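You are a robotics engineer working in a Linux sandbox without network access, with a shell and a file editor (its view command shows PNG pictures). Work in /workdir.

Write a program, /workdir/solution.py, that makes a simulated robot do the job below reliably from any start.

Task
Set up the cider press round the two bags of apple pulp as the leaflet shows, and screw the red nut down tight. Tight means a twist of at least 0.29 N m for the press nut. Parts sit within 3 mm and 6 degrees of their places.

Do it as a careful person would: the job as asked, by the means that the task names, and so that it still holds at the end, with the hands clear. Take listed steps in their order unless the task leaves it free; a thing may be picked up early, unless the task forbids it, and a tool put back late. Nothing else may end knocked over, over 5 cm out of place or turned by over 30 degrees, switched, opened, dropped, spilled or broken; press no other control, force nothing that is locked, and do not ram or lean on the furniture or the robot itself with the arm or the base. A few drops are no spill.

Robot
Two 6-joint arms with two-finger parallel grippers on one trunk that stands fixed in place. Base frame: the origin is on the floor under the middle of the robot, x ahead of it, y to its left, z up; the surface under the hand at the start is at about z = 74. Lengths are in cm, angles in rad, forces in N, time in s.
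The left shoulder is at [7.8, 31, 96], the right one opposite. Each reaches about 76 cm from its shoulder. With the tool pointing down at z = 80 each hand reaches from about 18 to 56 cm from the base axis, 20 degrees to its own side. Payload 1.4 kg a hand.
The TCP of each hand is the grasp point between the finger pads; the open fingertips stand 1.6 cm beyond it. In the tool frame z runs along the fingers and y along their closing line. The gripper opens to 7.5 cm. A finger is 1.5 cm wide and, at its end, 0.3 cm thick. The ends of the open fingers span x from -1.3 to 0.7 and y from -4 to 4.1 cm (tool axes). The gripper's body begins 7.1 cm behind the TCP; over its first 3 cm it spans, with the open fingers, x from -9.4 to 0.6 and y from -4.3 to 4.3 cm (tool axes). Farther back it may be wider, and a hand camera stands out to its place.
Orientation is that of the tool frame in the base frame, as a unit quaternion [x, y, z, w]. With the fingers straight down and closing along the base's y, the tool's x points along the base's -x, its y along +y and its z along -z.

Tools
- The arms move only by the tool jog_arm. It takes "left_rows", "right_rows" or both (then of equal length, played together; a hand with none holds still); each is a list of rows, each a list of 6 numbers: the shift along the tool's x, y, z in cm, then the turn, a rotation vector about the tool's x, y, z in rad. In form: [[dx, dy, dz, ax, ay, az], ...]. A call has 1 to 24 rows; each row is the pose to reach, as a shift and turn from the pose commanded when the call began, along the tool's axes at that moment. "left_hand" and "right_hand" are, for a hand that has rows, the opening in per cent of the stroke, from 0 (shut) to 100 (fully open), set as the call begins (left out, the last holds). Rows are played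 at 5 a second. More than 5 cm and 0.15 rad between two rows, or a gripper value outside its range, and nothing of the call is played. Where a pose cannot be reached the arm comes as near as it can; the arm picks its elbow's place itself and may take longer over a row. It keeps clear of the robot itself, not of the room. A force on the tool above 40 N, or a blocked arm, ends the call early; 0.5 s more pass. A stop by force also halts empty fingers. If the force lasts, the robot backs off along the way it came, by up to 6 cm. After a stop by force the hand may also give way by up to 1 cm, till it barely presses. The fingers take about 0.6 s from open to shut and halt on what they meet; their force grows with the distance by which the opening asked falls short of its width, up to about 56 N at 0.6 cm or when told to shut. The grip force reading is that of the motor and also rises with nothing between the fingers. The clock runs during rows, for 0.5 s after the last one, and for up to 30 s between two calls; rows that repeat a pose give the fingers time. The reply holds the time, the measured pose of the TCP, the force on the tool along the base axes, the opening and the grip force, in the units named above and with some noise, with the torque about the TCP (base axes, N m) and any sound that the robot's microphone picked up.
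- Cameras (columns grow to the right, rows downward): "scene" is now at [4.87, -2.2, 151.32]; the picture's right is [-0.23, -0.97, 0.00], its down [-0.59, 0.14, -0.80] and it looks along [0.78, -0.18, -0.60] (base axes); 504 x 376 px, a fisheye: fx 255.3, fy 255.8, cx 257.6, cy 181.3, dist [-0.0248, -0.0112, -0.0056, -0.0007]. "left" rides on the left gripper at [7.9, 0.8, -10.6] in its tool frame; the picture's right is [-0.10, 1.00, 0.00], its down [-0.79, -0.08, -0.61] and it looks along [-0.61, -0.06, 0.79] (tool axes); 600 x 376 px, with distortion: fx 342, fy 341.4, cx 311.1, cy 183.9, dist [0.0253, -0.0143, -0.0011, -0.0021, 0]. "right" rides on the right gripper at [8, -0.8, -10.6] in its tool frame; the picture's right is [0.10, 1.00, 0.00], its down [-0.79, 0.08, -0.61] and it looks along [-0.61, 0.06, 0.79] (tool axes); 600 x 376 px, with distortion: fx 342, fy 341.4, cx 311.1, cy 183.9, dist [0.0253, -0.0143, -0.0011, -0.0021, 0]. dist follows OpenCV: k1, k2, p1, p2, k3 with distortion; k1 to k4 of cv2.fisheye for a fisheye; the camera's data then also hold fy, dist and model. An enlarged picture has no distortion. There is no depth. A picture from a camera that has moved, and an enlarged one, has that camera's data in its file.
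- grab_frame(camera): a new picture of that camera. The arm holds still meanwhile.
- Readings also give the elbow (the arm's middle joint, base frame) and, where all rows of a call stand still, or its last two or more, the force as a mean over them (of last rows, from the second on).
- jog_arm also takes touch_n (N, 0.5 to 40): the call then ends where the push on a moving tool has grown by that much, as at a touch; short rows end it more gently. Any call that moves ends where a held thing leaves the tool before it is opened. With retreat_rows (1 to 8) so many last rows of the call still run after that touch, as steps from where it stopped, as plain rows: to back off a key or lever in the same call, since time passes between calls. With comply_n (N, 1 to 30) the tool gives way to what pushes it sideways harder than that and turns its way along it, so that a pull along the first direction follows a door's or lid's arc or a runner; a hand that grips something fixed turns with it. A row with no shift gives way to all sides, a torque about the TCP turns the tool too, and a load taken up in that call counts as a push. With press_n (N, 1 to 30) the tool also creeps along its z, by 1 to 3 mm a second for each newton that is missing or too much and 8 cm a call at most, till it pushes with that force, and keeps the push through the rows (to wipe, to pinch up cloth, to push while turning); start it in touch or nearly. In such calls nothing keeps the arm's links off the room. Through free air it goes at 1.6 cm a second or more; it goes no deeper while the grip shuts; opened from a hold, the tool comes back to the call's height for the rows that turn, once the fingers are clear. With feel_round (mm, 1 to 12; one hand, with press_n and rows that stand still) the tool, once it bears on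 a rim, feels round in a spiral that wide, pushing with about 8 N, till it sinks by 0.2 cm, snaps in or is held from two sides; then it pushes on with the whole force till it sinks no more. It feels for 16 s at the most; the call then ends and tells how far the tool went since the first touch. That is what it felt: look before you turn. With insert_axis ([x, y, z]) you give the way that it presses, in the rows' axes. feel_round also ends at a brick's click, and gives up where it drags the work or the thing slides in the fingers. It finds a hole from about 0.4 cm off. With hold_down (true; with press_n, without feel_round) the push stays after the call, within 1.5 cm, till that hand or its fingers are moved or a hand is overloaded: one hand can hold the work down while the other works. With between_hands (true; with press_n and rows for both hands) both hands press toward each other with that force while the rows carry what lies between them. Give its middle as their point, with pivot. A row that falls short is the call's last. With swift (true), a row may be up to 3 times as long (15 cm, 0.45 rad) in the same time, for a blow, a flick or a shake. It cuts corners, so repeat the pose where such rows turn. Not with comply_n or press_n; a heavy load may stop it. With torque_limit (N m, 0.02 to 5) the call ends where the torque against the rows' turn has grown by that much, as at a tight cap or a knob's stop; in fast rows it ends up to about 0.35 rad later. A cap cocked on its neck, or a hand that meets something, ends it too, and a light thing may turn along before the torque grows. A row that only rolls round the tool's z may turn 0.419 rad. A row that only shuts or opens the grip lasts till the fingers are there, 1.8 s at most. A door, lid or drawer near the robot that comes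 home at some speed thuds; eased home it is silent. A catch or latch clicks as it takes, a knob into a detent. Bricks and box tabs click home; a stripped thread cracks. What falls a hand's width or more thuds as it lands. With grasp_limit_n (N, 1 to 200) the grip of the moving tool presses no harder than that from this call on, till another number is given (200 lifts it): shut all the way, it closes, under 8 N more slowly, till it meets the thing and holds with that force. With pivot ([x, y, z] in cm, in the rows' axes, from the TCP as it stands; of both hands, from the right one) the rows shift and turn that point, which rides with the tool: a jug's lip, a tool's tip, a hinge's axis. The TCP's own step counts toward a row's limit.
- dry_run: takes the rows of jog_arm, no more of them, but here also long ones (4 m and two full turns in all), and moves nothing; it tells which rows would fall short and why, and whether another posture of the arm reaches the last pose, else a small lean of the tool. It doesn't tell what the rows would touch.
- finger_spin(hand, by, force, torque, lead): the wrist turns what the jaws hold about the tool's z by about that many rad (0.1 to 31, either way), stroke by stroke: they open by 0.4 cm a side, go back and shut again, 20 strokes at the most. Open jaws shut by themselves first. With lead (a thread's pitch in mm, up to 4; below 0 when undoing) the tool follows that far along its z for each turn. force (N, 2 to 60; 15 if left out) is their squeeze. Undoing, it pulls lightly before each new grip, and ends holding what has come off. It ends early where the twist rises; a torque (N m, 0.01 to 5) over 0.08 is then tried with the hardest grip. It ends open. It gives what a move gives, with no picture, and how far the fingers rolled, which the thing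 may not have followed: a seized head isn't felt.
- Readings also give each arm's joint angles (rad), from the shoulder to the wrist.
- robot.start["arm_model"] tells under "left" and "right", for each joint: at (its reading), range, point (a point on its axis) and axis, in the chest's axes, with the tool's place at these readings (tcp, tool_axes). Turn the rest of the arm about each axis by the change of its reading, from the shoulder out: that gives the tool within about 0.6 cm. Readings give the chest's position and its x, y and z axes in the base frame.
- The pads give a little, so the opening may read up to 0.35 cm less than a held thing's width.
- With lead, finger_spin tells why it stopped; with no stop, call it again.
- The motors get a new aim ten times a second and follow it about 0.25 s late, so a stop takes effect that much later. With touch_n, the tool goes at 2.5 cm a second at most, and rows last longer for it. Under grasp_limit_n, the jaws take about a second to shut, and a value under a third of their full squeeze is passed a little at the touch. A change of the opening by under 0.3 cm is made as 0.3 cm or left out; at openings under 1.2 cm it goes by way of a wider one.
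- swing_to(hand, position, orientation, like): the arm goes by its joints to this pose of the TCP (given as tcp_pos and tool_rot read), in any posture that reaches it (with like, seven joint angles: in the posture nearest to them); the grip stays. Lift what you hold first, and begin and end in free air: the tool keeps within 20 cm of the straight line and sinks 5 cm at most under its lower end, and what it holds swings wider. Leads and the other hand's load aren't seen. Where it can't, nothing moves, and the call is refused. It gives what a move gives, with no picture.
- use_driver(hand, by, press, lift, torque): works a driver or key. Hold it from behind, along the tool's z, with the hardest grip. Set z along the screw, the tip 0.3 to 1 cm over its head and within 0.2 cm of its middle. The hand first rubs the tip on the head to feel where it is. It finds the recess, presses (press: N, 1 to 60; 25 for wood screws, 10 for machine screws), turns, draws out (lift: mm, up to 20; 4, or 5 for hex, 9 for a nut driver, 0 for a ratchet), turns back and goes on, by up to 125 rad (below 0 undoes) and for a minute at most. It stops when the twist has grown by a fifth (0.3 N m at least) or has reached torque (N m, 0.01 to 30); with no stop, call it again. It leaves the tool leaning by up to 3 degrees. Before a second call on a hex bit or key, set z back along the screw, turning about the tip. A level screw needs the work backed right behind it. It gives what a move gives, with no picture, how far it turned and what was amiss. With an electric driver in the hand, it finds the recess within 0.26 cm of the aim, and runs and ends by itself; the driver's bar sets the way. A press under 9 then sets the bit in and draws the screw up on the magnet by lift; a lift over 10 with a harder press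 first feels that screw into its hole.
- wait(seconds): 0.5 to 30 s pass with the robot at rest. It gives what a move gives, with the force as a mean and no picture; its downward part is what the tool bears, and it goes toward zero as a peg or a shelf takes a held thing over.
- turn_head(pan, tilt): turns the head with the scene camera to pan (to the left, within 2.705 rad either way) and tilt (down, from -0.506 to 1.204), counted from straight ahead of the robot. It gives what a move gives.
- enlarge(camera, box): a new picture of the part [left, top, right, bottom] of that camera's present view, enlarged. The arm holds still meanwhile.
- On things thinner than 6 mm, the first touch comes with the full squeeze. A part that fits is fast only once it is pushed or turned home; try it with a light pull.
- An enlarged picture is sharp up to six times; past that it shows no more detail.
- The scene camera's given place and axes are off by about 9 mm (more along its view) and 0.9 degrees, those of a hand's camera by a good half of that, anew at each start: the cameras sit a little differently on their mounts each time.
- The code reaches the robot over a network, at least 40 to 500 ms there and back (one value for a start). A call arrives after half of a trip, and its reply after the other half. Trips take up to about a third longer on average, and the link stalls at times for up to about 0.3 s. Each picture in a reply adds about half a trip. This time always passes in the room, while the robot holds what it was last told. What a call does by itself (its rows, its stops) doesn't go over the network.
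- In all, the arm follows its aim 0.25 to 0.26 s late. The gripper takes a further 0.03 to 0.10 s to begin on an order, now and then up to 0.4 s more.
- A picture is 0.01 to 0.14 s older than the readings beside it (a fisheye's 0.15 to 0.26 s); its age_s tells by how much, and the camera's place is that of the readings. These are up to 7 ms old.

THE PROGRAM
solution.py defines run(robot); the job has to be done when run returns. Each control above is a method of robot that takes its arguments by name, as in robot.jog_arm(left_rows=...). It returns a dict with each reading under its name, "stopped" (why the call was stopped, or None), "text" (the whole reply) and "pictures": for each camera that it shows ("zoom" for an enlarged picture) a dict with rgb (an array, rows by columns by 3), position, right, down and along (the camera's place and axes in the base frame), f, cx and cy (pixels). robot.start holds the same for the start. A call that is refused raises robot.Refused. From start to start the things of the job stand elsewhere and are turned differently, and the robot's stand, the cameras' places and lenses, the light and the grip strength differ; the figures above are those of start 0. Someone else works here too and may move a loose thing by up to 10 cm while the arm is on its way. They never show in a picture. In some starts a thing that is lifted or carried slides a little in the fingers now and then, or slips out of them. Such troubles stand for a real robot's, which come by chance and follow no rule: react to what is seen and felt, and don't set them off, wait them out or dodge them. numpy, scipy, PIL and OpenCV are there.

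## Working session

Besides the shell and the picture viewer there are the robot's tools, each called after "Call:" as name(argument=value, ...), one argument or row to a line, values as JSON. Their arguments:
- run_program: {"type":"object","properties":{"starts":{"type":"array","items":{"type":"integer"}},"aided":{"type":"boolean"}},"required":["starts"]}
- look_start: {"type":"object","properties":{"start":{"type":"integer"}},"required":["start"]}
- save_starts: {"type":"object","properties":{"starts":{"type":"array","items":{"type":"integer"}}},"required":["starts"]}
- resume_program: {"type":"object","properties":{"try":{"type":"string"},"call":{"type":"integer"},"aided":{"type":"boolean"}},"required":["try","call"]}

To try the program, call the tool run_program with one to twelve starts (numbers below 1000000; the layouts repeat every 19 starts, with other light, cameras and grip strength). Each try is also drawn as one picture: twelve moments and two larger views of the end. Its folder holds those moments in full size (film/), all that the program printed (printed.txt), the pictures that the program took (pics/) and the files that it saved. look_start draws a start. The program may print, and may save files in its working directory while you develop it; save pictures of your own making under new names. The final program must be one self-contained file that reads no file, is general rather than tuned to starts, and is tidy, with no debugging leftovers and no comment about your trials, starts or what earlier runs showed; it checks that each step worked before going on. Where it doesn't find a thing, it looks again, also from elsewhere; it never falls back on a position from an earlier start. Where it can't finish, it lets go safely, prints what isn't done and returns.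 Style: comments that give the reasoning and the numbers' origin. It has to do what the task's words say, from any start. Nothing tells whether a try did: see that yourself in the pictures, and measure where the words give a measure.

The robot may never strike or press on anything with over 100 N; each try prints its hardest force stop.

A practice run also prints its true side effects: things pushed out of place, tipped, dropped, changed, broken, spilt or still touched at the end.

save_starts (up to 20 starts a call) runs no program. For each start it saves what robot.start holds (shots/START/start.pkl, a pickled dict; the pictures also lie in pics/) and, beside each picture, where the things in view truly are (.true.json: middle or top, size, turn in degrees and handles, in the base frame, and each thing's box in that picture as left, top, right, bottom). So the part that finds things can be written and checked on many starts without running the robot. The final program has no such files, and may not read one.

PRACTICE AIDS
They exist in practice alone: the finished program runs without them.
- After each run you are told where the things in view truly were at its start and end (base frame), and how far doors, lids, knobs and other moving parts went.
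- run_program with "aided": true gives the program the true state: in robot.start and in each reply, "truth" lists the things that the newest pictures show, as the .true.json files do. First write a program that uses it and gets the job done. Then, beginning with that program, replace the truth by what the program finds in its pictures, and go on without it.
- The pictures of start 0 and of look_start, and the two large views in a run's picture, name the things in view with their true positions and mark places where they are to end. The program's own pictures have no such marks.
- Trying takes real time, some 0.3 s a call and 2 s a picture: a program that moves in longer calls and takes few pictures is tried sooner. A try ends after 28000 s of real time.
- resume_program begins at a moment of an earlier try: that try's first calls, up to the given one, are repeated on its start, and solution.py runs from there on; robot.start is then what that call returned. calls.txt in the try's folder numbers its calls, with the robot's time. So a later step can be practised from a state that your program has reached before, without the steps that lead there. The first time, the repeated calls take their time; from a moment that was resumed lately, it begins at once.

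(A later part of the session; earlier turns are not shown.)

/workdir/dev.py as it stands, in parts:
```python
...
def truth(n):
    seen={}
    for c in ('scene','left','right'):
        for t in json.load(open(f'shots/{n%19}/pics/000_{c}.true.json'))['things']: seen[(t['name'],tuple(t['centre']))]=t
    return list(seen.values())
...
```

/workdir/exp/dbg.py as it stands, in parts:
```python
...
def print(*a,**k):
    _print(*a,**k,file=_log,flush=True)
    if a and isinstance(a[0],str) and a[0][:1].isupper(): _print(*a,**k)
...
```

```bash
cd /workdir; cat src/h_work.py; cat exp/dbg.py
```

```text
# --------------------------------------------------------------------------
# Taking a part and setting it into a place
# --------------------------------------------------------------------------

NEARLY = 1.0    # a part that is no farther than this from its place is shifted there without being taken out


def grasp(bench, thing, grips):
    """Closes the fingers on a thing by the best of the grips; returns the thing's pose in the hand."""
    arm, kind, grip, width = grips.arm, thing.kind, grips.T[0], grips.widths[0]
    opening = min(width + GAPE, STROKE)

    def target(back):
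        return backed_off(thing.world @ grip, back)

    arm.intent = target(0)
    bench.travel(arm, arm.errors.joints_for(target(stand_off(kind))), opening)
    for back, extra in ((stand_off(kind), spread((0.3, 0.3, 0), (0, 0, 3), thing.world)), (2.0, np.zeros((6, 0)))):
        arm.move(target(back))
        arm.settle(target(back), 0.25)
        if bench.look(arm, bench.grab(arm), thing, np.c_[thing.doubt, extra])[0] < 0.55:
            bench.phantoms.append(thing.world)
            thing.quality = 0.0
            raise Trouble(f"the {kind.name} isn't where it was seen")
        thing.quality = 1.0
    bench.changed = True
    for back, within in ((0.5, 0.15), (0.0, 0.1)):
        arm.move(target(back), 0.5)
        arm.settle(target(back), within, tries=3)
    hold = inv(arm.hand.T) @ thing.world
    arm.grip(0)
    if not -0.6 - SKEW_GAPE * grips.skew < arm.width - width < 0.6:
        arm.grip(opening)
        arm.move(target(stand_off(kind)))
        raise Trouble(f"the fingers didn't close on the {kind.name}")
    # The pads square the part up and centre it; along their faces it stays as it was.
    return from_row(to_row(hold @ grip) * [1, 0, 1, 0, 1, 0]) @ inv(grip)


def pick(bench, thing, grips, lift=3.0):
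    """Takes a thing and lifts it."""
    arm = grips.arm
    thing.T = grasp(bench, thing, grips)
    thing.parent, thing.doubt, arm.held = arm.hand, None, thing
    arm.move(raised(arm.hand.T, lift), 0.6)


def check_hold(bench, arm, askew=False):
    """Looks how the held thing lies in the fingers, and where the hand is."""
    thing = arm.held
    loose = 3 if thing.kind in (BAG, HOOP) else 1
    usual = spread((0.15, 0.04 * loose, 0.15), (0.5 * loose, 1.2 * loose, 0.5 * loose), thing.T, PAD)
    views = bench.grab(arm, thing)
    share, rest = (0, 0) if askew else bench.look(
        arm, views, thing, usual if thing.doubt is None else np.c_[thing.doubt, 0.4 * usual])
    if share < 0.6:
        # It has turned or slid between the pads, by however much.
        turns = [np.zeros(3)] + [angle * axis for axis in np.eye(3) for angle in (-44, -33, -22, -11, 11, 22, 33, 44)]
        guesses = [shift(*PAD) @ turned(*turn) @ shift(*-PAD) @ thing.T for turn in turns]
        bench.choose(arm, views, thing, guesses, lambda T: spread((0.5, 0.15, 0.6), 4, T, PAD))
        share, rest = bench.look(arm, views, thing, spread(0.15, 2, thing.T, PAD))
    if share < 0.6:
        raise Trouble(f"the {thing.kind.name} isn't in the fingers as it was")
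    if rest < 0.55:
        raise Trouble("the things round the hand aren't where they were seen")


def foot_of(arm):
    """The middle of the held thing's underside, in the hand's frame."""
    points = apply(arm.held.T, arm.held.kind.points)
    heights = points @ arm.hand.T[2, :3]
    return points[heights < heights.min() + 0.5].mean(0)


def lower(arm, target, end, entry, wiggles=()):
    """Creeps down from free air until the hand is `end` over the target or is held up; returns its height.

    The arm is soft: 4.5 mm more lag than in free air is a push of a few newtons. Held up
    by that, it rubs the part in ever wider circles (wiggles: their radii) until it slips in.
    It steers only down to `entry`, from where the part is led.
    """
    foot, wiggles = foot_of(arm), list(wiggles)
    start = height = aim = -arm.miss(target, foot)[2]
    lag = 1.2       # as much as friction may swallow before the arm sets out
    while height > end:
        if height - aim < lag + 0.45:
            step = 0.25 if min(start - height, height - end) < 0.9 else 0.5
            aim -= step
            path = shift(z=aim)[None]
        elif wiggles and height > end + 0.55:
            step, angles = np.inf, np.linspace(0, 2 * np.pi, 10)
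            radii = wiggles.pop(0) * (angles < 6.2)
            path = pose(p=np.c_[radii * np.cos(1.125 * angles), radii * np.sin(1.125 * angles), np.full(10, aim)])
        else:
            break
        arm.follow(arm.errors.joints_for(path @ target), 0.4)
        miss = arm.miss(target, foot)
        moved, height = height + miss[2], -miss[2]
        print("     %.2f %.2f lag %.2f" % (aim, height, height - aim), miss[:2], arm.force, "w" * (step > 9))
        if moved > 0.5 * step:
            lag = height - aim
            arm.trim[:2] += 0.7 * miss[:2] * (height > entry)
    return height


def seat(bench, arm, place):
    """Brings the held thing into a place, still holding it; returns the turn in which it will lie."""
    thing, costs = arm.held, put_costs(present_grip(arm), place, bench.obstacles())[:, 0]
    if not np.isfinite(costs.min()):
        raise Trouble(f"the {thing.kind.name} is held so that it can't be set down there")
    nearly = place.error(thing)[0] < NEARLY and not place.led
    goal = place.turns[gap(place.world @ place.turns, thing.world)[1].argmin() if nearly else costs.argmin()]

    def target(offset=(0, 0, 0)):
        return place.world @ shift(*offset) @ goal @ inv(thing.T)

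    def aim_at(offset, speed, aside=0.0):
        arm.move(target(offset), speed)
        arm.settle(target(offset), 0.15, foot_of(arm))
        check_hold(bench, arm)
        bias = shift(*aside * unit((thing.world - arm.camera.world)[:2, 3]))
        arm.settle(bias @ target(offset), 0.05, foot_of(arm), 8)
        return bias

    arm.intent = target()
    if not nearly:
        first, hover = place.way_in
        bench.travel(arm, arm.errors.joints_for(target(first)))
        arm.settle(target(first), 0.2, foot_of(arm))
        check_hold(bench, arm)
        bench.changed = True
        # Trays and the table differ by 4 mm, so a part that is only set down is lowered until it is felt to stand.
        end = -0.7 if place.base is None else place.drop + (-0.1 if place.led else 0.25)
        entry, wiggles = (hover[2] - 0.4, (0.4, 0.7)) if place.led else (-np.inf, ())
        # If it doesn't go in, it is tried a little nearer and farther, as the hand's camera judges that least well.
        for aside in (0, 0, 0.25, -0.25, 0.5, -0.5) if place.led else (0, 0.12, -0.12, 0.25):
            height = lower(arm, aim_at(hover, 0.6, aside) @ target(), end, entry, wiggles)
            if height < place.drop + (0.45 if place.base else 0.8):
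                break
        else:
            arm.move(target(hover))
            raise Trouble(f"the {thing.kind.name} doesn't go down into its place")
    if place.base and not place.led:
        aim_at((0, 0, place.drop), 0.4)
    return goal


def let_go(bench, arm, base, back):
    """Opens the fingers, as far as leaves them the most room on both sides, and draws them back."""
    if arm.held:
        arm.held.hang_on(base)
    # The command is eased to where the hand is, or the arm would spring when the fingers open.
    arm.follow([arm.q], 0.4)
    arm.held = None
    way = np.array([backed_off(arm.hand.T, distance) for distance in (0, 0.75, 1.5, back)])
    openings = np.minimum(arm.width + LET_GO + np.arange(0.1, 1.5, 0.3), STROKE)
    arm.grip(max(openings, key=lambda opening: clearance(arm, way, opening, bench.obstacles()).min().round(2)))
    arm.move(way[2], 0.4)
    arm.move(way[3])
    arm.intent = None


def set_down(bench, arm):
    """Lowers the held thing onto whatever is under it, and lets go; the last resort."""
    height = apply(arm.held.world, arm.held.kind.points)[:, 2].min() - TABLE
    try:
        lower(arm, raised(arm.hand.T, -height), -0.7, -np.inf)
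        let_go(bench, arm, None, 5.0)
    except (Trouble, bench.robot.Refused) as trouble:
        print(f"Trouble: {trouble}")


def put(bench, arm, place):
    """Sets the held thing into a place, lets go, and looks where it has come to rest."""
    thing = arm.held
    goal = seat(bench, arm, place)
    let_go(bench, arm, place.base, stand_off(thing.kind))
    thing.T, thing.doubt, place.thing = place.T @ goal, spread(0.15, 1.5), thing
    views = bench.grab(arm, thing)
    for prior in (spread((0.2, 0.2, 0.15), (1, 1, 2), thing.world), spread(0.7, 7)):
        if bench.look(arm, views, thing, prior)[0] > 0.6:
            return
    raise Trouble(f"the {thing.kind.name} didn't stay where it was put")


# --------------------------------------------------------------------------
# Moving the pan, and screwing the nut down
# --------------------------------------------------------------------------

WITHIN_REACH = 47.5     # with the spindle farther out than this, the places behind it can't be reached
TIGHT = 0.45            # N m; the task asks for 0.29, and the reading is only good to about 0.1


def way_to_draw(bench):
    """How far the pan should be drawn towards the robot, without its rim passing the table's edge."""
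    beyond = max((inv(arm.errors.base(arm.errors.state)) @ bench.pan.T)[0, 3] for arm in bench.arms) - WITHIN_REACH
    return min(beyond + 2.5, bench.pan.T[0, 3] - 10.5 - bench.area[0, 0]) if beyond > 0 else 0.0


def draw_pan_near(bench):
    """Slides the pan towards the robot by its rim; pulled by the spindle, it would tip."""
    pan = bench.pan
    goal = shift(-way_to_draw(bench)) @ pan.T
    options = []
    for arm in bench.arms:
        grips = all_grips(arm, PAN)
        site = (pan.T @ grips.T)[:, :2, 3] - pan.T[:2, 3]
        aside = np.abs(np.arctan2(site[:, 1], -site[:, 0]))     # pulled off its middle, it swings round
        options.append(grips.plus(5 * aside + pick_costs(grips, pan, bench.obstacles())
                                  + pick_costs(grips, Node(goal, kind=PAN), bench.obstacles(pan))))
    grips = min(options, key=lambda grips: grips.cost)
    if not np.isfinite(grips.cost):
        raise Trouble("no hand can draw the pan near")
    arm, hold = grips.arm, grasp(bench, pan, grips)
    target = shift(goal[0, 3] - pan.T[0, 3]) @ arm.hand.T
    arm.move(target, 0.5)
    # The arm gives by some 6 cm before the pan follows; at 9 cm, about 25 N, something is in the way.
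    while arm.miss(target, PAD)[0] < -0.5 and arm.trim[0] > -9:
        arm.trim[:2] += arm.miss(target, PAD)[:2].clip((-2, -0.5), (2, 0.5))
        arm.follow([arm.errors.joints_for(target)], 0.4)
    arm.trim[:2] = 0
    moved = arm.hand.T @ hold
    pan.T = flat(*moved[:2, 3], TABLE, yaw_of(moved))
    let_go(bench, arm, None, 5.0)
    bench.survey()


def best_stroke(bench, nut):
    """The grip on the nut that allows the longest turn clockwise, and that turn (rad)."""
    angles = rad(np.arange(0, 201, 10))
    turned_nut = nut.world @ pose(rot(-angles[:, None] * EZ))
    options = []
    for arm in bench.arms:
        grips = all_grips(arm, NUT)
        grips = grips.plus(pick_costs(grips, nut, bench.obstacles()))
        if len(grips.T):
            T = turned_nut @ grips.T[:, None]
            free = arm.leeway(T, STROKE) > 0.07
            free &= arm.leeway(backed_off(T, stand_off(NUT)), STROKE) > 0.03
            arcs = angles[np.cumprod(free, axis=1).sum(1).clip(1) - 1]
            idle = np.abs(arm.q - arm.rest).max() < 0.1     # changing hands takes time
            costs = 0.3 * grips.costs - np.minimum(arcs, np.pi) + 0.5 * idle
            k = costs.argmin()
            options.append((costs[k], grips.only([k]), min(arcs[k], np.pi)))
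    if not options or min(options, key=lambda option: option[0])[2] < 0.3:
        raise Trouble("no hand can turn the nut")
    return min(options, key=lambda option: option[0])[1:]


def turn_nut(bench, nut):
    """Gives the nut one stroke; returns by how much it turned (rad), and the twist at the end."""
    grips, arc = best_stroke(bench, nut)
    arm, hold = grips.arm, grasp(bench, nut, grips)
    hold = inv(arm.hand.T) @ nut.world
    start, angle, before, twist = nut.world, 0.0, arm.moment[2], 0.0
    for goal in np.linspace(0, arc, int(arc / 0.55) + 2)[1:]:
        # A light push makes the thread take, and lets the hand follow the nut down.
        sunk = (arm.hand.T @ hold)[2, 3] - start[2, 3] - 0.35
        path = shift(z=sunk) @ start @ pose(rot(-np.linspace(angle, goal, 5)[1:, None] * EZ)) @ inv(hold)
        arm.follow(arm.errors.joints_for(path), 1.0, torque_limit=TIGHT)
        angle, twist = goal, arm.moment[2] - before
        print("   turn %.2f" % goal, arm.miss(path[-1], hold[:3, 3]), arm.force, arm.moment, arm.reply["stopped"])
        if arm.reply["stopped"] or twist > 0.7:
            break
    now = arm.hand.T @ hold
    nut.place(shift(z=now[2, 3] - start[2, 3]) @ start @ flat(yaw=yaw_of(inv(start) @ now)))
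    nut.doubt, stopped = spread((0.03, 0.03, 0.15), (0.3, 0.3, 4)), arm.reply["stopped"] or twist > 0.7
    let_go(bench, arm, None, stand_off(NUT))
    return -wrap(yaw_of(inv(start) @ now) + np.pi / 2) + np.pi / 2, bool(stopped)
import pickle, time, io, base64, zlib, traceback
np.set_printoptions(precision=2,suppress=True,linewidth=190)
_count=[0]; _calls=[0]; _log=open('log.txt','w'); _print=print
def print(*a,**k):
    _print(*a,**k,file=_log,flush=True)
    if a and isinstance(a[0],str) and a[0][:1].isupper(): _print(*a,**k)
_said=set(); _true={}; _job=[None]; _tl=open('truth.txt','w')
def _truth(things):
    import json; _tl.write(json.dumps([_calls[0],things])+'\n'); _tl.flush()
    pan=[t for t in things if t['name']=='press pan']
    if not pan or not _job[0]: return
    P=inv(flat(*pan[0]['centre'][:2],74,rad(pan[0]['yaw'])))
    for i,step in enumerate(_job[0].steps):
        for j,p in enumerate(step):
            for t in things:
                if p.thing and p.kind.name.split()[-1] in t['name'] or (p.thing and p.kind is CROSS and 'pan' not in t['name'] and t['size'][0]>10):
                    d=(inv(p.T)@P@np.r_[t['centre'],1])[:3]-[0,0,0.9*(p.kind is BOARD)]
                    if np.linalg.norm(d[:2])<1.5 and abs(d[2])<1.2: _true[i,j,p.kind.name]=(d,t['tilt'],(t['yaw']-pan[0]['yaw']-np.degrees(yaw_of(p.T))+90)%180-90)
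class _Robot:
    def __init__(s,r): s.r=r; s.start=r.start; s.Refused=r.Refused
    def __getattr__(s,n):
        f=getattr(s.r,n)
        def g(**k):
            _calls[0]+=1; r=f(**k)
            odd=[l for l in r['text'].splitlines() if not l.startswith(('left_','right_','chest','clock','head')) and 'joints allow' not in l]
            key=''.join(c for c in ' '.join(odd) if c.isalpha())
            if r.get('stopped') or 'out of reach' in r['text'] or key not in _said: print('  !! call',_calls[0],n,str(odd)[:300]); _said.add(key)
            if r.get('truth'): _truth(r['truth'])
            return r
        return g
def _draw(view,outlines,s=1.5):
    im=cv2.resize(view.rgb,None,fx=s,fy=s,interpolation=cv2.INTER_CUBIC)
    for o in outlines:
        if not len(o.index): continue
        for uv,n,f in zip(o.uv,o.normals,o.found()):
            p=(uv+0.5)*s-0.5; t=np.array([n[1],-n[0]])*1.2
            cv2.line(im,tuple(np.int32((p-t)*16)),tuple(np.int32((p+t)*16)),(0,255,0) if f else (0,0,255),1,cv2.LINE_AA,4)
    return im
def _note(self,arm,views,focus,share,rest,means,cov):
    _count[0]+=1; bodies=[self.pan]+self.things+arm.parts
    cv2.imwrite('L%03d.jpg'%_count[0],np.hstack([_draw(view,[Outline(view,b,bodies+arm.bulk()*(view.camera is self.eye)) for b in bodies],564/view.size[1]) for view in views])[...,::-1],[1,85])
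    k=[1,1,1,57.3,57.3,57.3]
    print('  L%d c%d t%.0f'%(_count[0],_calls[0],arm.reply['clock']),arm.name[0],'%.2f %.2f'%(share,rest),'hand',to_row(inv(means[arm.hand])@arm.hand.T)*k,*((focus.kind.name,to_row(inv(means[focus])@focus.T)*k,np.sqrt(np.diag(cov[focus]))[:3]) if focus else ()))
Bench.note=_note
_survey=Bench.survey
def _s(self):
    t=time.process_time()
    try: _survey(self)
    finally:
        _count[0]+=1; b=[self.pan]+self.things
        if self.view: cv2.imwrite('L%03d.jpg'%_count[0],_draw(self.view,[Outline(self.view,x,b) for x in b],1)[...,::-1],[1,85])
        print('  L%d c%d survey %d things %.0fs'%(_count[0],_calls[0],len(self.things),time.process_time()-t),'pan',self.pan.T[:2,3],'%.1f'%np.degrees(yaw_of(self.pan.T)),'weak',[(x.kind.name,x.world[:3,3].round(),round(x.quality,2)) for x in self.things if x.quality<SURE])
Bench.survey=_s
def _wrap(name,show):
    f=globals()[name]
    def g(*a,**k):
        r=f(*a,**k); show(r,*a); return r
    globals()[name]=g
_wrap('lower',lambda r,arm,target,end,entry,w:print('   lower -> %.2f (end %.2f entry %.2f)'%(r,end,entry),arm.miss(target,foot_of(arm))*[1,1,1,57,57,57],arm.force))
_wrap('grasp',lambda r,bench,thing,g:print('   gripped %.2f of %.2f'%(g.arm.width,g.widths[0]),'lean %.0f'%(180-np.degrees(tilt_of(g.arm.hand.T))),to_row(r@g.T[0])*[1,1,1,57,57,57]))
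_wrap('put',lambda r,bench,arm,place:print('   rests',min((to_row(inv(place.world)@place.thing.world@t)*[1,1,1,57,57,57] for t in place.turns),key=lambda v:np.abs(v[3:]).sum())))
def _names():
    d={id(v):k for k,v in globals().items() if isinstance(v,(type,Kind,Shape,Node))}
    d.update({id(v.shape):k+'.shape' for k,v in globals().items() if isinstance(v,Kind)})
    d.update({id(v):'FINGER_SHAPES[%d]'%k for k,v in FINGER_SHAPES.items()}); return d
def _dump(job):
    names=_names()
    class P(pickle.Pickler):
        def persistent_id(s,o): return 'robot' if isinstance(o,_Robot) else 'None' if isinstance(o,View) else names.get(id(o))
    f=io.BytesIO(); R=[a.reply for a in job.bench.arms]
    for a in job.bench.arms: a.reply={k:v for k,v in a.reply.items() if k!='pictures'}
    P(f).dump(job); open('state%04d.bin'%_calls[0],'wb').write(zlib.compress(f.getvalue()))
def _load(data,robot):
    class U(pickle.Unpickler):
        def persistent_load(s,n): return robot if n=='robot' else eval(n,globals())
    job=U(io.BytesIO(zlib.decompress(data))).load(); job.bench.changed=True; return job
_recover=Job.recover
def _r(self):
    if not any(a.held for a in self.bench.arms) or 1: _dump(self); print('== recover',_calls[0])
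    return _recover(self)
Job.recover=_r
_persist=Job.persist
def _p(self,action,*a):
    _job[0]=self
    if not(a and a[0].thing):
        _dump(self); print('== state',_calls[0],action.__name__,a and a[0].kind.name,'real %.0f cpu %.0f'%(time.time()-_t0,time.process_time()))
    return _persist(self,action,*a)
Job.persist=_p; _t0=time.time(); _run=run; _STATE=None; _Job=Job
def run(robot):
    global Job
    robot=_Robot(robot)
    if _STATE:
        job=_load(base64.b64decode(_STATE),robot); _calls[0]=_CALL; _Job.__new__=lambda c,*a:job if a else object.__new__(c); _Job.__init__=lambda s,r:None
    try: _run(robot)
    except Exception: print('Crash',traceback.format_exc())
    if _true:
        try:
            robot.grab_frame(camera='scene'); b=_job[0].bench; b.survey()
        except Exception as e: print('Late',e)
        for k,v in _true.items(): print('true',k,*v)
        print('Off:',' '.join('%s%.2f'%(k[2][:2],np.linalg.norm(v[0][:2]))+('/%d,%d'%(v[1],v[2]) if (v[1]>3 or abs(v[2])>3 and k[2] not in 'hoop washer nut') else '') for k,v in _true.items() if k[2]!='stave' or np.linalg.norm(v[0])>0.2))
    print('End calls',_calls[0],'real %.0f cpu %.0f'%(time.time()-_t0,time.process_time()))
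```

```bash
cd /workdir; cat src/d_survey.py
```

```text
# --------------------------------------------------------------------------
# Finding the things on the table
# --------------------------------------------------------------------------

def fisheye_box(picture, low, high):
    """The box in a fisheye picture whose enlargement shows these tangents of the viewing angles."""
    ab = np.dstack(np.meshgrid(*np.linspace(low, high, 5).T))
    r = np.maximum(np.linalg.norm(ab, axis=-1, keepdims=True), 1e-9)
    bent = np.arctan(r) * np.polyval(np.r_[picture["dist"][::-1], 1], np.arctan(r) ** 2)
    uv = ab * bent / r * [picture["f"], picture["fy"]] + [picture["cx"], picture["cy"]]
    box = [uv[:, 0, 0].max(), uv[0, :, 1].max(), uv[:, -1, 0].min(), uv[-1, :, 1].min()]
    return np.clip(np.rint(box), 0, picture["rgb"].shape[1::-1] * 2).astype(int).tolist()


def stitch(tiles, low, high, f=1120.0):
    """One picture from several enlargements; they share their axes, so each is only scaled and shifted."""
    size = tuple(np.rint(f * np.subtract(high, low)).astype(int))
    centre = -f * np.array(low)
    total = np.zeros(size[::-1] + (4,), np.float32)
    for tile in tiles:
        scale = f / tile["f"]
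        M = np.c_[scale * np.eye(2), centre - scale * np.array([tile["cx"], tile["cy"]])]
        # Weights that fade towards each tile's border leave no seams.
        fade = np.outer(*(np.minimum(np.arange(n) + 1, n - np.arange(n)) for n in tile["rgb"].shape[:2]))
        weight = cv2.warpAffine(fade.astype(np.float32), M, size)[..., None] + 1e-6
        rgb = cv2.warpAffine(tile["rgb"], M, size, flags=cv2.INTER_CUBIC, borderMode=cv2.BORDER_REPLICATE)
        total += weight * np.dstack([rgb, np.ones_like(weight)])
    rgb = np.rint(total[..., :3] / total[..., 3:]).astype(np.uint8)
    return dict(tiles[0], rgb=rgb, f=f, fy=f, cx=centre[0], cy=centre[1])


SURE = 0.6      # a quality that chance fits to clutter or to the leaflet's drawings don't reach
LIKELY = 0.44   # and one that they seldom do
WORK_AREA = np.array([[16.0, -62.0], [86.0, 62.0]])     # as much of the table as the arms can reach


def scan(view, kind, rest, period, area, level, most):
    """Slides a part's outline over the table in every turn; returns the poses that fit best."""
    step, cells = 0.32, 44                      # patches of 14 cm: the part looks alike all over one
    patches = np.ceil((area[1] - area[0]) / (step * cells)).astype(int)
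    offsets = (np.indices((cells, cells)).reshape(2, -1).T - (cells - 1) / 2) * step
    camera, colour = view.camera.world, view.colours[kind.colour]
    moved = (offsets @ camera[:2, :3]).astype(np.float32)
    # Turns lie so close that no point of the outline is more than about 0.3 cm off.
    width = np.linalg.norm(apply(rest, kind.points)[:, :2], axis=1).max()
    yaws = np.arange(0, rad(period), max(0.6 / width, rad(7.2)))
    best, best_yaw = np.zeros((2,) + tuple(patches * cells))
    node = Node(np.eye(4), kind=kind)
    for i, j in np.ndindex(*patches):
        middle = area[0] + (np.array([i, j]) * cells + (cells - 1) / 2) * step
        tops = view.project(np.c_[middle + offsets, np.full(len(offsets), level + rest[2, 3])])
        likely = np.flatnonzero(view.inside(tops) & (colour[view.pixel(tops)] | kind.hollow))
        if not len(likely):
            continue
        scores = np.zeros((len(yaws), cells * cells))
        for yaw, score in zip(yaws, scores):
            node.T = flat(*middle, level, yaw) @ rest
            outline = Outline(view, node, [node], clip=False)
            order = np.random.default_rng(0).permutation(len(outline.index))[:80]
            points = apply(inv(camera), outline.points[order]).astype(np.float32)
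            slack = np.float32(0.22 * view.f[0] / max(points[:, 2].mean(), 5))
            alive, excused = likely, crowded(outline, slack)[order]
            for first, last in ((0, 7), (7, 20), (20, 80)):     # most places are given up early
                normals = outline.normals[order[first:last]].astype(np.float32)
                p = points[first:last] + moved[alive, None]
                uv = view.in_picture(p)
                near = 1 / (1 + (view.edge_distance(uv, normals) / slack) ** 2)
                if first:
                    near *= plain(view, uv, normals, slack, colour, excused[first:last])
                score[alive] += near.sum(1)
                alive = alive[score[alive] > 0.27 * last]
            score /= len(order)
        patch = np.s_[i * cells:(i + 1) * cells, j * cells:(j + 1) * cells]
        best[patch] = scores.max(0).reshape(cells, cells)
        best_yaw[patch] = yaws[scores.argmax(0)].reshape(cells, cells)
    peaks = np.argwhere((best == cv2.dilate(best, np.ones((5, 5)))) & (best > 0.25))
    peaks = peaks[np.argsort(-best[tuple(peaks.T)])][:most]
    return [flat(*(area[0] + peak * step), level, best_yaw[tuple(peak)]) @ rest for peak in peaks]


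def crowded(outline, slack):
    """Which samples have another edge of their own part close inside them."""
    inner = outline.uv - 2.2 * slack * outline.normals
    offsets = outline.uv[None] - inner[:, None]
    beside = np.abs(dot(offsets, outline.normals[:, None])) < 1.5 * slack
    alike = np.abs(outline.normals @ outline.normals.T) > 0.9
    return (beside & alike & (np.linalg.norm(offsets, axis=-1) < 3 * slack)).any(1)


def plain(view, uv, normals, slack, colour, excused):
    """Just inside a true outline lies the part's colour, and no second edge; in clutter, edges are everywhere."""
    inner = uv - 2.2 * slack * normals
    clear = np.clip(view.edge_distance(inner, normals) / (1.5 * slack), 0.85 * excused, 1)
    return (0.3 + 0.7 * colour[view.pixel(inner)]) * (0.2 + 0.8 * clear)


def quality(outline, claimed=None):
    """How well a part explains the picture, from 0 to 1; edges claimed by other parts don't count."""
    view, normals = outline.view, outline.normals
    colour = view.colours[outline.body.kind.colour]
    weights = outline.found() * plain(view, outline.uv, normals, 2.2, colour, crowded(outline, 2.2))
    if claimed is not None:
        weights *= claimed.ravel()[view.pixel(outline.uv)] == 0
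    # Shares are taken in the best and the worst direction, so that long parallel edges alone don't pass.
    # The few extra samples in the divisor count against a part of which little shows.
    worst, best = np.sort(np.linalg.eigvals(np.linalg.solve(
        normals.T @ normals + 3 * np.eye(2), normals.T @ (normals * weights[:, None]))).real)
    fit = 0.7 * worst + 0.3 * best
    return fit * distinctness(outline) if fit > 0.3 else 0.7 * fit


def distinctness(outline):
    """A part differs from what is behind it, unlike a plank; and its faces are blank, unlike the leaflet."""
    view, uv, normals = outline.view, outline.uv, outline.normals
    step = np.linalg.norm(sample(view.channels, uv + 3.5 * normals) - sample(view.channels, uv - 3.5 * normals), axis=1)
    contrast = np.minimum(step, 1)[outline.silhouette].sum() / max(outline.silhouette.sum(), 1)
    inner = uv[::2, None] + np.linspace(0.2, 0.8, 4)[:, None] * (np.roll(uv, len(uv) // 3, 0) - uv)[::2, None]
    inner = inner.reshape(-1, 2)
    inner = inner[np.linalg.norm(inner[:, None] - uv, axis=-1).min(1) > 4]
    inner = inner[view.first_hit(view.rays(inner), outline.blockers)[1] == outline.blockers.index(outline.body)]
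    marked = view.ridge.ravel()[view.pixel(inner[:, None] + np.indices((3, 3)).reshape(2, -1).T - 1)].any(1)
    return contrast * (1 - 2 * np.clip(marked.sum() / (len(marked) + 5) - 0.1, 0, 0.4))


def claim(outline, claimed):
    for uv, normal in zip(*(a[outline.found()] for a in (outline.uv, outline.normals))):
        ends = np.rint(uv + np.outer([-2.5, 2.5], normal[::-1] * [1, -1])).astype(int)
        cv2.line(claimed, ends[0], ends[1], 1, 3)


def overlap(a, b):
    """How deep two parts reach into each other."""
    T = inv(a.world) @ b.world
    if np.linalg.norm(T[:3, 3]) > a.shape.reach + b.shape.reach:
        return 0.0
    # Points drawn in by a fifth also tell when two outlines coincide.
    return -min(one.shape.distance(apply(X, other.kind.points * scale)).min()
                for one, other, X in ((a, b, T), (b, a, inv(T)))
                for scale in ((1,) if other.kind.hollow else (1, 0.8, 0.3)))


def settle(view, node, others, prior):
    """Fits a part to a view, with the others in the way; returns its outline."""
    mean = node.T
    search([Outline(view, node, others + [node])], node, prior, tries=300)
    outline = Outline(view, node, others + [node])
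    refine([outline], {node: prior}, {node: mean}, (2.0, 1.5, 1.0))
    return outline


def best_turn(view, node, others, prior):
    """A narrow part looks much alike over a range of turns: tries several, and keeps the closest fit."""
    fits, start = [], node.T
    for turn in rad([0, -12, 12, -25, 25, -40, 40]):
        node.T = pose(rot(turn * EZ) @ start[:3, :3], start[:3, 3])
        outline = settle(view, node, others, prior)
        if len(outline.index):
            offset, weight = outline.match(1.0)
            fits.append((((weight > 0) / (1 + (offset / 0.7) ** 2) - 0.45).sum(), node.T))
    node.T = max(fits, key=lambda fit: fit[0])[1] if fits else start
    return Outline(view, node, others + [node])


class Finder:
    """Looks in a view for the parts that aren't among the known bodies.

    phantoms: poses at which a hand has looked for a part in vain. fallen: whether lying or leaning parts count too.
    """

    def __init__(self, view, known, phantoms, fallen=False):
        self.view, self.known, self.phantoms, self.fallen = view, list(known), phantoms, fallen
        self.claimed = np.zeros(view.size[::-1], np.uint8)
        for body in known:
            claim(Outline(view, body, known), self.claimed)
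        self.trials = []
        for kind in KINDS:
            for rest, period in kind.rests[:None if fallen else 1] * (self.missing(kind) > 0):
                for T in scan(view, kind, rest, period, WORK_AREA, TRAY, 24 + 3 * self.missing(kind)):
                    node = Node(T, kind=kind)
                    self.judge(settle(view, node, known, self.prior(node)))
                    if kind is STAVE and 0.25 < node.quality < 0.7:
                        self.judge(best_turn(view, node, known, self.prior(node)))
                    if node.quality > 0.2 and all(overlap(node, body) < 0.3 for body in known):
                        self.trials.append(node)

    def missing(self, kind):
        return kind.count - sum(body.kind is kind for body in self.known)

    def judge(self, outline):
        node = outline.body
        node.quality = quality(outline, self.claimed) * 0.85 ** sum(gap(node.T, T)[0] < 1.5 for T in self.phantoms)

    def prior(self, node):
        lean = 8 if self.fallen else 0
        return spread((0.3, 0.3, 1.0 if self.fallen else 0.0), (lean, lean, 6), node.T)

    def accept(self, least, plausible=lambda node: True):
        """Takes the trials that are good enough, the best first."""
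        view, found = self.view, []
        trials = list(filter(plausible, self.trials))
        while trials and max(node.quality for node in trials) > least:
            best = max(trials, key=lambda node: node.quality)
            found.append(best)
            self.known.append(best)
            claim(Outline(view, best, self.known), self.claimed)
            trials = [node for node in trials if self.missing(node.kind) and overlap(node, best) < 0.3]
            for node in trials:     # those near it are judged anew, as it may hide some of them
                if gap(node.T, best.T)[0] < 12:
                    outline = Outline(view, node, self.known + [node])
                    refine([outline], {node: self.prior(node)}, windows=(1.5, 1.0))
                    self.judge(outline)
        self.trials = trials
        for node in found:
            if node.kind is STAVE:
                best_turn(view, node, [body for body in self.known if body is not node], self.prior(node))
            # It may stand on a tray or beside one, and so lie nearer or farther along the line of sight.
            sight = node.T[:3, :3].T @ unit(node.T[:3, 3] - view.camera.world[:3, 3])
            lean = 5 if self.fallen else 0.3
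            node.doubt = np.c_[spread((0.15, 0.15, 0.05), (lean, lean, 4), node.T), 0.4 * np.r_[sight, 0, 0, 0]]
        return found


def face_pan(view, pan, others):
    """The ten slots look alike, so only the tab and the spout tell which way the pan faces."""
    start, counts = pan.T, []
    for T in ring(36):
        pan.T = start @ T
        outline = Outline(view, pan, list(others) + [pan])
        counts.append((outline.found() & (np.abs(PAN.shape.edges[outline.index, 1]) > 11.4)).sum())
    counts[0] += 3      # a draw leaves it as it was
    pan.T = start @ ring(36)[np.argmax(counts)]


def find_pan(view, pan, others, level_camera):
    """Moves the pan, with what is in it, to the largest red patch; tells whether its outline fits there."""
    red = view.colours["red"].reshape(view.size[::-1]).astype(np.uint8)
    count, labels, stats, _ = cv2.connectedComponentsWithStats(cv2.morphologyEx(red, cv2.MORPH_CLOSE, np.ones((15, 15))))
    if count < 2:
        return False
    uv = np.argwhere(labels == 1 + stats[1:, cv2.CC_STAT_AREA].argmax())[::7, ::-1]
    ground = view.on_level(uv.astype(float), TABLE + 4.5)[:, :2]
    middle = (ground.min(0) + ground.max(0)) / 2
    poses = scan(view, PAN, np.eye(4), 36, middle + [[-7], [7]], TABLE, 1)
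    if not poses:
        return False
    pan.T = poses[0]
    bodies = list(others) + [pan]
    # With the camera not yet levelled, the pan seems tilted, and nearer or farther than it is.
    sight = pan.T[:3, :3].T @ unit(pan.T[:3, 3] - view.camera.world[:3, 3])
    loose = np.c_[spread((0.3, 0.3, 0), (1, 1, 3)), 1.5 * np.r_[sight, 0, 0, 0]]
    prior = loose if level_camera else spread((0.3, 0.3, 0), (0, 0, 3))
    fits = []
    for turn in rad([0, -12, 12]):
        pan.T = poses[0] @ flat(yaw=turn)
        for scale in (1, 0.3):
            search([Outline(view, pan, bodies)], pan, scale * prior)
        outline = Outline(view, pan, bodies)
        refine([outline], {pan: prior})
        fits.append((agreement([outline])[0], pan.T))
    pan.T = max(fits, key=lambda fit: fit[0])[1]
    face_pan(view, pan, others)
    outline = Outline(view, pan, bodies)
    refine([outline], {pan: prior})
    if agreement([outline])[0] < 0.55:
        return False
    if level_camera:
        eye = view.camera.T[:3, 3]
        upright = pose(rot(np.cross(pan.T[:3, 2], EZ)))
        C = shift(*eye) @ upright @ shift(*-eye)
        C = shift(z=TABLE - (C @ pan.T)[2, 3]) @ C
        view.camera.T, pan.T = C @ view.camera.T, C @ pan.T
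    return True


def find_fence(view, pan, things):
    """The foot of what stands behind the work, the leaflet above all, as a row of posts.

    It is whatever isn't wood and hangs together with the picture's upper edge.
    """
    other = (~view.colours["wood"]).reshape(view.size[::-1]).astype(np.uint8)
    other = cv2.morphologyEx(other, cv2.MORPH_CLOSE, np.ones((5, 5)))
    other[int(view.project(pan.T[None, :3, 3])[0, 1]):] = 0      # what is nearer than the pan doesn't count
    for thing in [pan] + things:    # the parts and the tray round them are no part of it
        for uv in view.project(apply(thing.world, thing.kind.points[::5])):
            cv2.circle(other, np.rint(uv).astype(int), 45, 0, -1)
    labels = cv2.connectedComponents(cv2.morphologyEx(other, cv2.MORPH_OPEN, np.ones((13, 13))))[1]
    uv = np.argwhere(np.isin(labels, labels[0]) & (labels > 0))[::3, ::-1]
    feet, fence = view.on_level(uv.astype(float), TABLE), Shape()
    for y in np.arange(-75, 30, 3.0):
        x = feet[np.abs(feet[:, 1] - y) < 1.5, 0].min(initial=95)
        fence.box((x, y - 1.5, TABLE), (x + 40, y + 1.5, TABLE + 8), edges=None)
        fence.box((x + 1.5, y - 1.5, TABLE), (x + 40, y + 1.5, TABLE + 27), edges=None)    # it leans back
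    return Node(np.eye(4), shape=fence.finish(200))


def table_edge(view, pan, farthest):
    """The x of the table's front edge: the first line nearer than `farthest` that crosses the lane between the trays."""
    xs, ys = np.arange(farthest, farthest - 9, -0.1), pan.T[1, 3] + np.arange(-10, 10, 0.2)
    uv = view.project(np.stack(np.broadcast_arrays(xs[:, None], ys, TABLE), -1))
    lines = (view.edge_distance(uv, np.array([0.0, 1.0])) < 2.5).mean(1) > 0.7
    return xs[lines.argmax()] if lines.any() else farthest - 2


class Ground:
    """Where the table or a tray is bare, within an area that is known to be table."""

    CELL = 0.5

    def __init__(self, view, bodies, area):
        self.low = area[0]
        self.cells = np.dstack(np.meshgrid(*(np.arange(a, b, self.CELL) for a, b in area.T), indexing="ij"))
        wood = cv2.medianBlur(view.colours["table"].reshape(view.size[::-1]).astype(np.uint8), 7).ravel() > 0
        # A tray's floor is plain; its rim and its holders show edges.
        smooth = cv2.dilate(view.ridge.astype(np.uint8), np.ones((7, 7))).ravel() == 0
        self.bare = {}
        for level, mask in ((TRAY, smooth & ~view.colours["wood"]), (TABLE, wood)):
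            points = self.points(level)
            uv = view.project(points)
            seen = view.inside(uv) & (view.first_hit(points - view.camera.world[:3, 3], bodies)[1] < 0)
            self.bare[level] = seen & mask[view.pixel(uv)]

    def points(self, level):
        return np.dstack([self.cells, np.full(self.cells.shape[:2], level)]).reshape(-1, 3)

    def spots(self, thing):
        """The poses in which a thing would stand on bare ground with 0.6 cm to spare."""
        rest, period = thing.kind.rests[0]
        foot = apply(rest, thing.kind.points)[:, :2]
        foot = np.r_[foot[ConvexHull(foot).vertices], foot[::5] * 0.6, foot[::9]]
        xy = self.cells[::2, ::2].reshape(-1, 2)
        # The ground that it covers now is bare too once it is lifted, unless it stands in a holder.
        own = thing.shape.distance(apply(inv(thing.world), self.points(TRAY + 1))) < 0.9
        own &= thing.parent is None and not thing.kind.sunk
        found = []
        for level, bare in self.bare.items():
            bare = (bare | (own & (level == TRAY))).reshape(self.cells.shape[:2])
            room = cv2.distanceTransform(np.pad(bare, 1).astype(np.uint8), cv2.DIST_L2, 5) * self.CELL
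            for yaw in rad(np.arange(0, period, 15)):
                index = np.rint((xy[:, None] + foot @ rot(yaw * EZ)[:2, :2].T - self.low) / self.CELL).astype(int) + 1
                index = index.clip(0, np.array(room.shape) - 1)
                fits = xy[room[index[..., 0], index[..., 1]].min(1) > 0.6 + self.CELL / 2]
                found.append(pose(rot(yaw * EZ), np.c_[fits, np.full(len(fits), level)]) @ rest)
        return np.concatenate(found)
```

```bash
cd /workdir; ls runs/028_start62 | head -20; ls runs/028_start62/pics 2>/dev/null | wc -l; grep -n -v "^     " runs/028_start62/log.txt | head -60 | cut -c1-200; cat exp/tilt.py; cat exp/hist.py
```

```text
L001.jpg
L002.jpg
L003.jpg
L004.jpg
L005.jpg
L006.jpg
L007.jpg
L008.jpg
L009.jpg
L010.jpg
L011.jpg
L012.jpg
L013.jpg
L014.jpg
L015.jpg
L016.jpg
L017.jpg
L018.jpg
L019.jpg
L020.jpg
648
1:== state 0 prepare () real 0 cpu 1
2:  !! call 1 jog_arm []
3:  !! call 6 enlarge ['4.36 times; it has an f, cx and cy of its own']
4:  L1 c13 survey 20 things 50s pan [57.6  -8.38] 87.7 weak []
5:  !! call 17 grab_frame ['taken']
6:  L2 c17 t48 l 0.00 0.85 hand [ 0.21  0.45 -0.14 -0.17  0.62 -2.41]
7:  L3 c20 t53 l 0.00 0.82 hand [ 0.57 -0.17  0.31  0.19 -0.55 -0.15]
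8:  L4 c23 t59 l 0.00 0.85 hand [-0.39  0.    0.02  0.33  0.1  -0.12]
9:  L5 c28 t73 r 0.00 0.81 hand [-0.14 -0.14 -0.04  0.51 -0.09  2.11]
10:  L6 c31 t79 r 0.00 0.82 hand [-0.25 -0.01  0.12 -0.08  0.21 -0.01]
11:  L7 c34 t89 r 0.00 0.82 hand [ 0.    0.13  0.22  0.52  0.12 -0.2 ]
12:== state 34 fill bag real 698 cpu 83
13:  L8 c37 t124 r 0.85 0.82 hand [ 0.01  0.18 -0.08 -0.08 -0.27 -0.09] pan [-0.03  0.03  0.    0.   -0.    0.24] [0.12 0.13 0.  ]
14:  L9 c40 t131 r 0.85 0.82 hand [-0.   -0.01  0.02  0.06 -0.03  0.01] pan [ 0.05 -0.02 -0.   -0.    0.   -0.14] [0.1  0.11 0.  ]
15:   gripped 0.45 of 0.34 lean 0 [ 0.01  0.   -0.09  0.    0.16 -0.  ]
16:  L10 c64 survey 20 things 3s pan [46.21 -9.49] 83.5 weak []
17:plan bag left 6.2 6.2 0 [62.69 27.54 77.65] -> [49.59 -9.88 80.58] True
18:  L11 c69 t197 l 1.00 0.98 hand [ 0.2  -0.03  0.06 -0.05  0.02 -0.08] bag [-0.21 -0.14 -0.06  0.01 -0.01  3.92] [0.11 0.13 0.16]
19:  L12 c71 t200 l 1.00 0.89 hand [0.03 0.05 0.02 0.02 0.05 0.03] bag [-0.02  0.03 -0.03  0.01  0.   -0.03] [0.09 0.11 0.13]
20:   gripped 4.51 of 4.30 lean 36 [ 0.02  0.   -0.11  0.   -0.4   0.  ]
21:  L13 c84 t224 l 0.98 0.89 hand [-0.15 -0.13 -0.01  0.26 -0.48 -0.06] bag [-0.02 -0.14  0.14 -0.85 -0.65 -0.38] [0.03 0.02 0.04]
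22:  L14 c88 t229 l 0.90 0.86 hand [-0.07  0.02  0.01  0.06 -0.04 -0.07] bag [-0.01 -0.    0.   -0.19  0.29  0.09] [0.03 0.02 0.04]
31:   lower -> 0.43 (end 0.47 entry -inf) [-0.13 -0.04 -0.43  0.13  0.96 -0.22] [-4.   1.1 -1.9]
32:  L15 c109 t254 l 1.00 0.85 hand [ 0.23  0.12  0.08 -0.13 -0.03 -0.04] bag [-0.01 -0.01 -0.02 -0.1   0.54 -0.01] [0.03 0.02 0.03]
33:  L16 c123 t275 l 0.97 0.87 hand [ 0.08 -0.03  0.05 -0.01  0.02  0.08] bag [ 0.    0.13  0.02 -1.02  0.03 -0.7 ] [0.03 0.02 0.04]
34:   rests [ 0.    0.13  0.02 -1.02  0.02 -0.69]
35:  placed bag 0.13 cm 1.2 deg
36:== state 123 fill bag real 1065 cpu 152
37:plan bag left 11.6 1.6 0 [45.71 28.2  77.65] -> [37.03  2.65 77.25] False
38:  L17 c136 t333 l 0.99 0.66 hand [-0.13 -0.06 -0.02  0.35  0.04 -0.13] bag [-0.1  -0.03  0.13  0.02  0.01  0.67] [0.13 0.09 0.13]
39:  L18 c138 t336 l 1.00 0.64 hand [-0.04 -0.02  0.    0.09  0.09 -0.  ] bag [ 0.06 -0.02 -0.09  0.11  0.11 -0.09] [0.11 0.07 0.1 ]
40:   gripped 4.79 of 4.85 lean 12 [ 0.03  0.   -0.06  0.    0.19  0.  ]
41:  L19 c153 t364 l 0.97 0.90 hand [0.1  0.08 0.01 0.09 0.19 0.13] bag [ 0.11  0.08  0.05  1.2  -0.22  0.35] [0.03 0.01 0.04]
42:  L20 c156 t367 l 0.95 0.86 hand [ 0.    0.01 -0.02 -0.02 -0.11  0.06] bag [ 0.01 -0.    0.    0.18 -0.04  0.03] [0.03 0.01 0.04]
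50:   lower -> 0.04 (end -0.70 entry -inf) [-0.01  0.02 -0.04 -0.26  0.    0.03] [-2.   1.4  1.6]
51:  L21 c171 t387 l 0.98 0.85 hand [-0.08  0.    0.    0.05  0.17 -0.05] bag [ 0.03 -0.02  0.08  1.21  0.14 -0.03] [0.05 0.02 0.07]
52:   rests [ 0.03 -0.02  0.08  1.2   0.14 -0.03]
53:plan bag right 7.3 7.3 0 [37.06  2.65 77.33] -> [42.79 -9.12 80.58] True
54:  L22 c177 t410 r 0.97 0.76 hand [ 0.1  -0.21  0.04  0.29 -0.01 -0.24] bag [ 0.19 -0.01  0.06 -0.12 -1.35  0.67] [0.17 0.07 0.05]
55:  L23 c179 t413 r 0.93 0.69 hand [-0.05  0.02 -0.01  0.1  -0.08 -0.06] bag [-0.16 -0.04 -0.01 -0.1  -0.69 -0.07] [0.15 0.06 0.05]
56:   gripped 4.00 of 3.95 lean 50 [ 0.11  0.   -0.06  0.    0.21  0.  ]
57:  L24 c193 t440 r 0.74 0.63 hand [ 0.07 -0.08 -0.06 -0.1   0.58  0.18] bag [-0.02  0.05  0.18  1.05 -0.75  0.06] [0.04 0.04 0.04]
58:  L25 c197 t445 r 0.81 0.66 hand [-0.02  0.09  0.03 -0.2  -0.17  0.06] bag [ 0.03  0.03  0.01  0.14 -0.38  0.42] [0.04 0.03 0.04]
70:   lower -> 0.39 (end 0.47 entry -inf) [-0.03 -0.08 -0.39 -0.63 -0.69 -0.19] [-1.1  0.2 -0.6]
71:  L26 c221 t474 r 0.78 0.71 hand [ 0.02  0.    0.   -0.08  0.    0.05] bag [-0.01 -0.    0.06 -0.23 -0.27 -0.1 ] [0.04 0.04 0.06]
72:  L27 c235 t496 r 0.86 0.63 hand [-0.1  -0.01  0.03  0.05  0.21  0.13] bag [ 0.11 -0.2   0.04  0.12 -0.83  4.36] [0.03 0.02 0.04]
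73:   rests [ 0.11 -0.2   0.04  0.12 -0.82  4.34]
74:  placed bag 0.23 cm 4.4 deg
75:plan bag right 3.9 3.9 0 [43.05 -9.02 80.62] -> [42.84 -9.1  80.58] True
76:  L28 c242 t514 r 0.92 0.78 hand [ 0.03 -0.04  0.02  0.05 -0.06  0.2 ] bag [-0.13 -0.01  0.   -0.01  0.02 -0.43] [0.06 0.03 0.05]
77:  L29 c244 t518 r 0.96 0.75 hand [-0.01  0.01  0.01 -0.01 -0.02  0.02] bag [ 0.   -0.01 -0.02  0.07  0.06 -0.1 ] [0.05 0.04 0.05]
78:   gripped 4.45 of 4.30 lean 1 [ 0.01  0.   -0.04  0.    0.26  0.  ]
79:  L30 c252 t529 r 0.97 0.68 hand [ 0.01 -0.04  0.05 -0.03 -0.02 -0.09] bag [-0.01 -0.04  0.04 -0.13  0.86  0.18] [0.03 0.02 0.03]
80:  L31 c265 t547 r 0.98 0.85 hand [-0.15  0.03  0.05 -0.06  0.07  0.02] bag [ 0.18 -0.01  0.01  0.87  0.36 -0.32] [0.04 0.02 0.04]
81:   rests [ 0.18 -0.01  0.01  0.87  0.36 -0.31]
82:  placed bag 0.18 cm 1.0 deg
83:== state 265 fill stave real 1394 cpu 188
84:plan stave right 1.4 1.4 0 [41.12 11.25 78.9 ] -> [ 51.47 -14.29  81.8 ] True
85:  L32 c269 t558 r 0.96 0.71 hand [ 0.13 -0.16  0.01  0.12  0.15  0.11] stave [ 0.08  0.05 -0.   -0.01  0.02  4.45] [0.22 0.08 0.17]
86:  L33 c271 t561 r 0.86 0.80 hand [ 0.07 -0.05 -0.   -0.03  0.08  0.04] stave [ 0.22 -0.02 -0.12 -0.16  0.05 -0.1 ] [0.19 0.06 0.14]
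import json,sys
# when things (not in a hand) were first seen tilted
for f in sys.argv[1:]:
    seen=set(); out=[]
    for l in open(f+'/truth.txt'):
        c,T=json.loads(l)
        for t in T:
            k=(t['name'],round(t['centre'][0]/3),round(t['centre'][1]/3))
            if t['tilt']>15 and t['foot_top_z'][0]<75.6 and k not in seen: seen.add(k); out.append((c,t['name'],t['centre'],t['tilt']))
    print(f,out)
import sys,json,numpy as np,re
# history of true poses in the pan's frame
def hist(folder,name):
    last={}; out=[]
    ev=[(int(m.group(1)),m.group(2)) for m in re.finditer(r'== state (\d+) (.*?) real',open(folder+'/log.txt').read())]
    pan=None
    for l in open(folder+'/truth.txt'):
        c,T=json.loads(l)
        p=[t for t in T if t['name']=='press pan']
        if not p: continue
        p=p[0]; a=np.radians(p['yaw']); R=np.array([[np.cos(a),np.sin(a)],[-np.sin(a),np.cos(a)]])
        if pan!=(p['centre'],p['yaw']): pan=(p['centre'],p['yaw']); out.append('c%d PAN %s %s'%(c,*pan))
        for t in T:
            if name in t['name']:
                d=R@(np.array(t['centre'][:2])-p['centre'][:2])
                if np.linalg.norm(d)<8:
                    k=t['name'],np.sign(d[np.abs(d).argmax()]); v=(t['centre'],t['yaw'],t['tilt'])
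                    if last.get(k)!=v:
                        last[k]=v; out.append('c%d [%s] %s (%.2f %.2f) z%.1f yaw%d tilt%d'%(c,[e[1] for e in ev if e[0]<=c][-1][5:],t['name'],*d,t['centre'][2],t['yaw']-p['yaw'],t['tilt']))
    return out
for f in sys.argv[2:]:
    print('==',f); print('\n'.join(l for l in hist('runs/'+f,sys.argv[1]) if 'PAN' in l or float(l.split(' z')[1].split()[0])<float(__import__('os').environ.get('Z',99))))
```

```bash
cd /workdir; python3 - <<'E'
import json
last={}
for l in open('runs/028_start62/truth.txt'):
    c,T=json.loads(l)
    if c>130: break
    for t in T:
        if 'stave' in t['name'] and abs(t['centre'][0]-46)<7 and abs(t['centre'][1]-34)<7:
            print(c,t['name'],t['centre'],t['yaw'],t['tilt']) if last.get((round(t['centre'][0]),round(t['centre'][1])))!=(t['centre'],t['tilt']) else 0
            last[(round(t['centre'][0]),round(t['centre'][1]))]=(t['centre'],t['tilt'])
E
ls runs/028_start62/pics | head -40 | tr '\n' ' '; sed -n 60,90p runs/028_start62/calls.txt | cut -c1-150
```

```text
1 oak stave [46.9, 35.9, 78.5] 177.0 0
70 oak stave [46.8, 33.8, 77.4] 176.0 46
000_left.json 000_left.png 000_right.json 000_right.png 000_scene.json 000_scene.png 007_zoom.json 007_zoom.png 008_zoom.json 008_zoom.png 009_zoom.json 009_zoom.png 010_zoom.json 010_zoom.png 011_zoom.json 011_zoom.png 012_zoom.json 012_zoom.png 013_zoom.json 013_zoom.png 014_zoom.json 014_zoom.png 019_left.json 019_left.png 023_left.json 023_left.png 027_left.json 027_left.png 034_right.json 034_right.png 038_right.json 038_right.png 042_right.json 042_right.png 046_right.json 046_right.png 050_right.json 050_right.png 072_zoom.json 072_zoom.png 60 176.1 s enlarge
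61 176.5 s enlarge
62 176.9 s enlarge
63 177.3 s enlarge
64 177.7 s enlarge
65 192.3 s jog_arm
66 194.4 s jog_arm
67 195.3 s jog_arm
68 196.8 s jog_arm
69 197.0 s grab_frame
70 199.9 s jog_arm
71 200.1 s grab_frame
72 202.4 s jog_arm
73 203.5 s jog_arm
74 205.0 s jog_arm
75 206.2 s jog_arm
76 207.9 s jog_arm
77 210.2 s jog_arm
78 214.0 s jog_arm
79 216.6 s jog_arm
80 220.2 s jog_arm
81 222.8 s jog_arm
82 224.2 s jog_arm
83 224.4 s grab_frame
84 224.8 s enlarge
85 227.8 s jog_arm
86 229.2 s jog_arm
87 229.7 s grab_frame
88 230.1 s enlarge
89 231.9 s jog_arm
90 233.1 s jog_arm
```

```bash
cd /workdir; python3 mont.py /tmp/m.png 1 0.6 runs/028_start62/L001.jpg runs/028_start62/L010.jpg; cat mont.py | head -20
```

```text
import sys
from PIL import Image, ImageDraw
def mont(files,out,cols,scale=1.0):
    ims=[Image.open(f).convert('RGB') for f in files]
    ims=[i.resize((int(i.width*scale),int(i.height*scale)),Image.LANCZOS) for i in ims]
    w=max(i.width for i in ims);h=max(i.height for i in ims)
    rows=(len(ims)+cols-1)//cols
    W=Image.new('RGB',(w*cols,h*rows))
    d=ImageDraw.Draw(W)
    for k,i in enumerate(ims):
        W.paste(i,((k%cols)*w,(k//cols)*h)); d.text(((k%cols)*w+2,(k//cols)*h+2),files[k].split('/')[-1],fill=(255,255,0))
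    W.save(out)
if __name__=='__main__':
    mont(sys.argv[4:],sys.argv[1],int(sys.argv[2]),float(sys.argv[3]))
```

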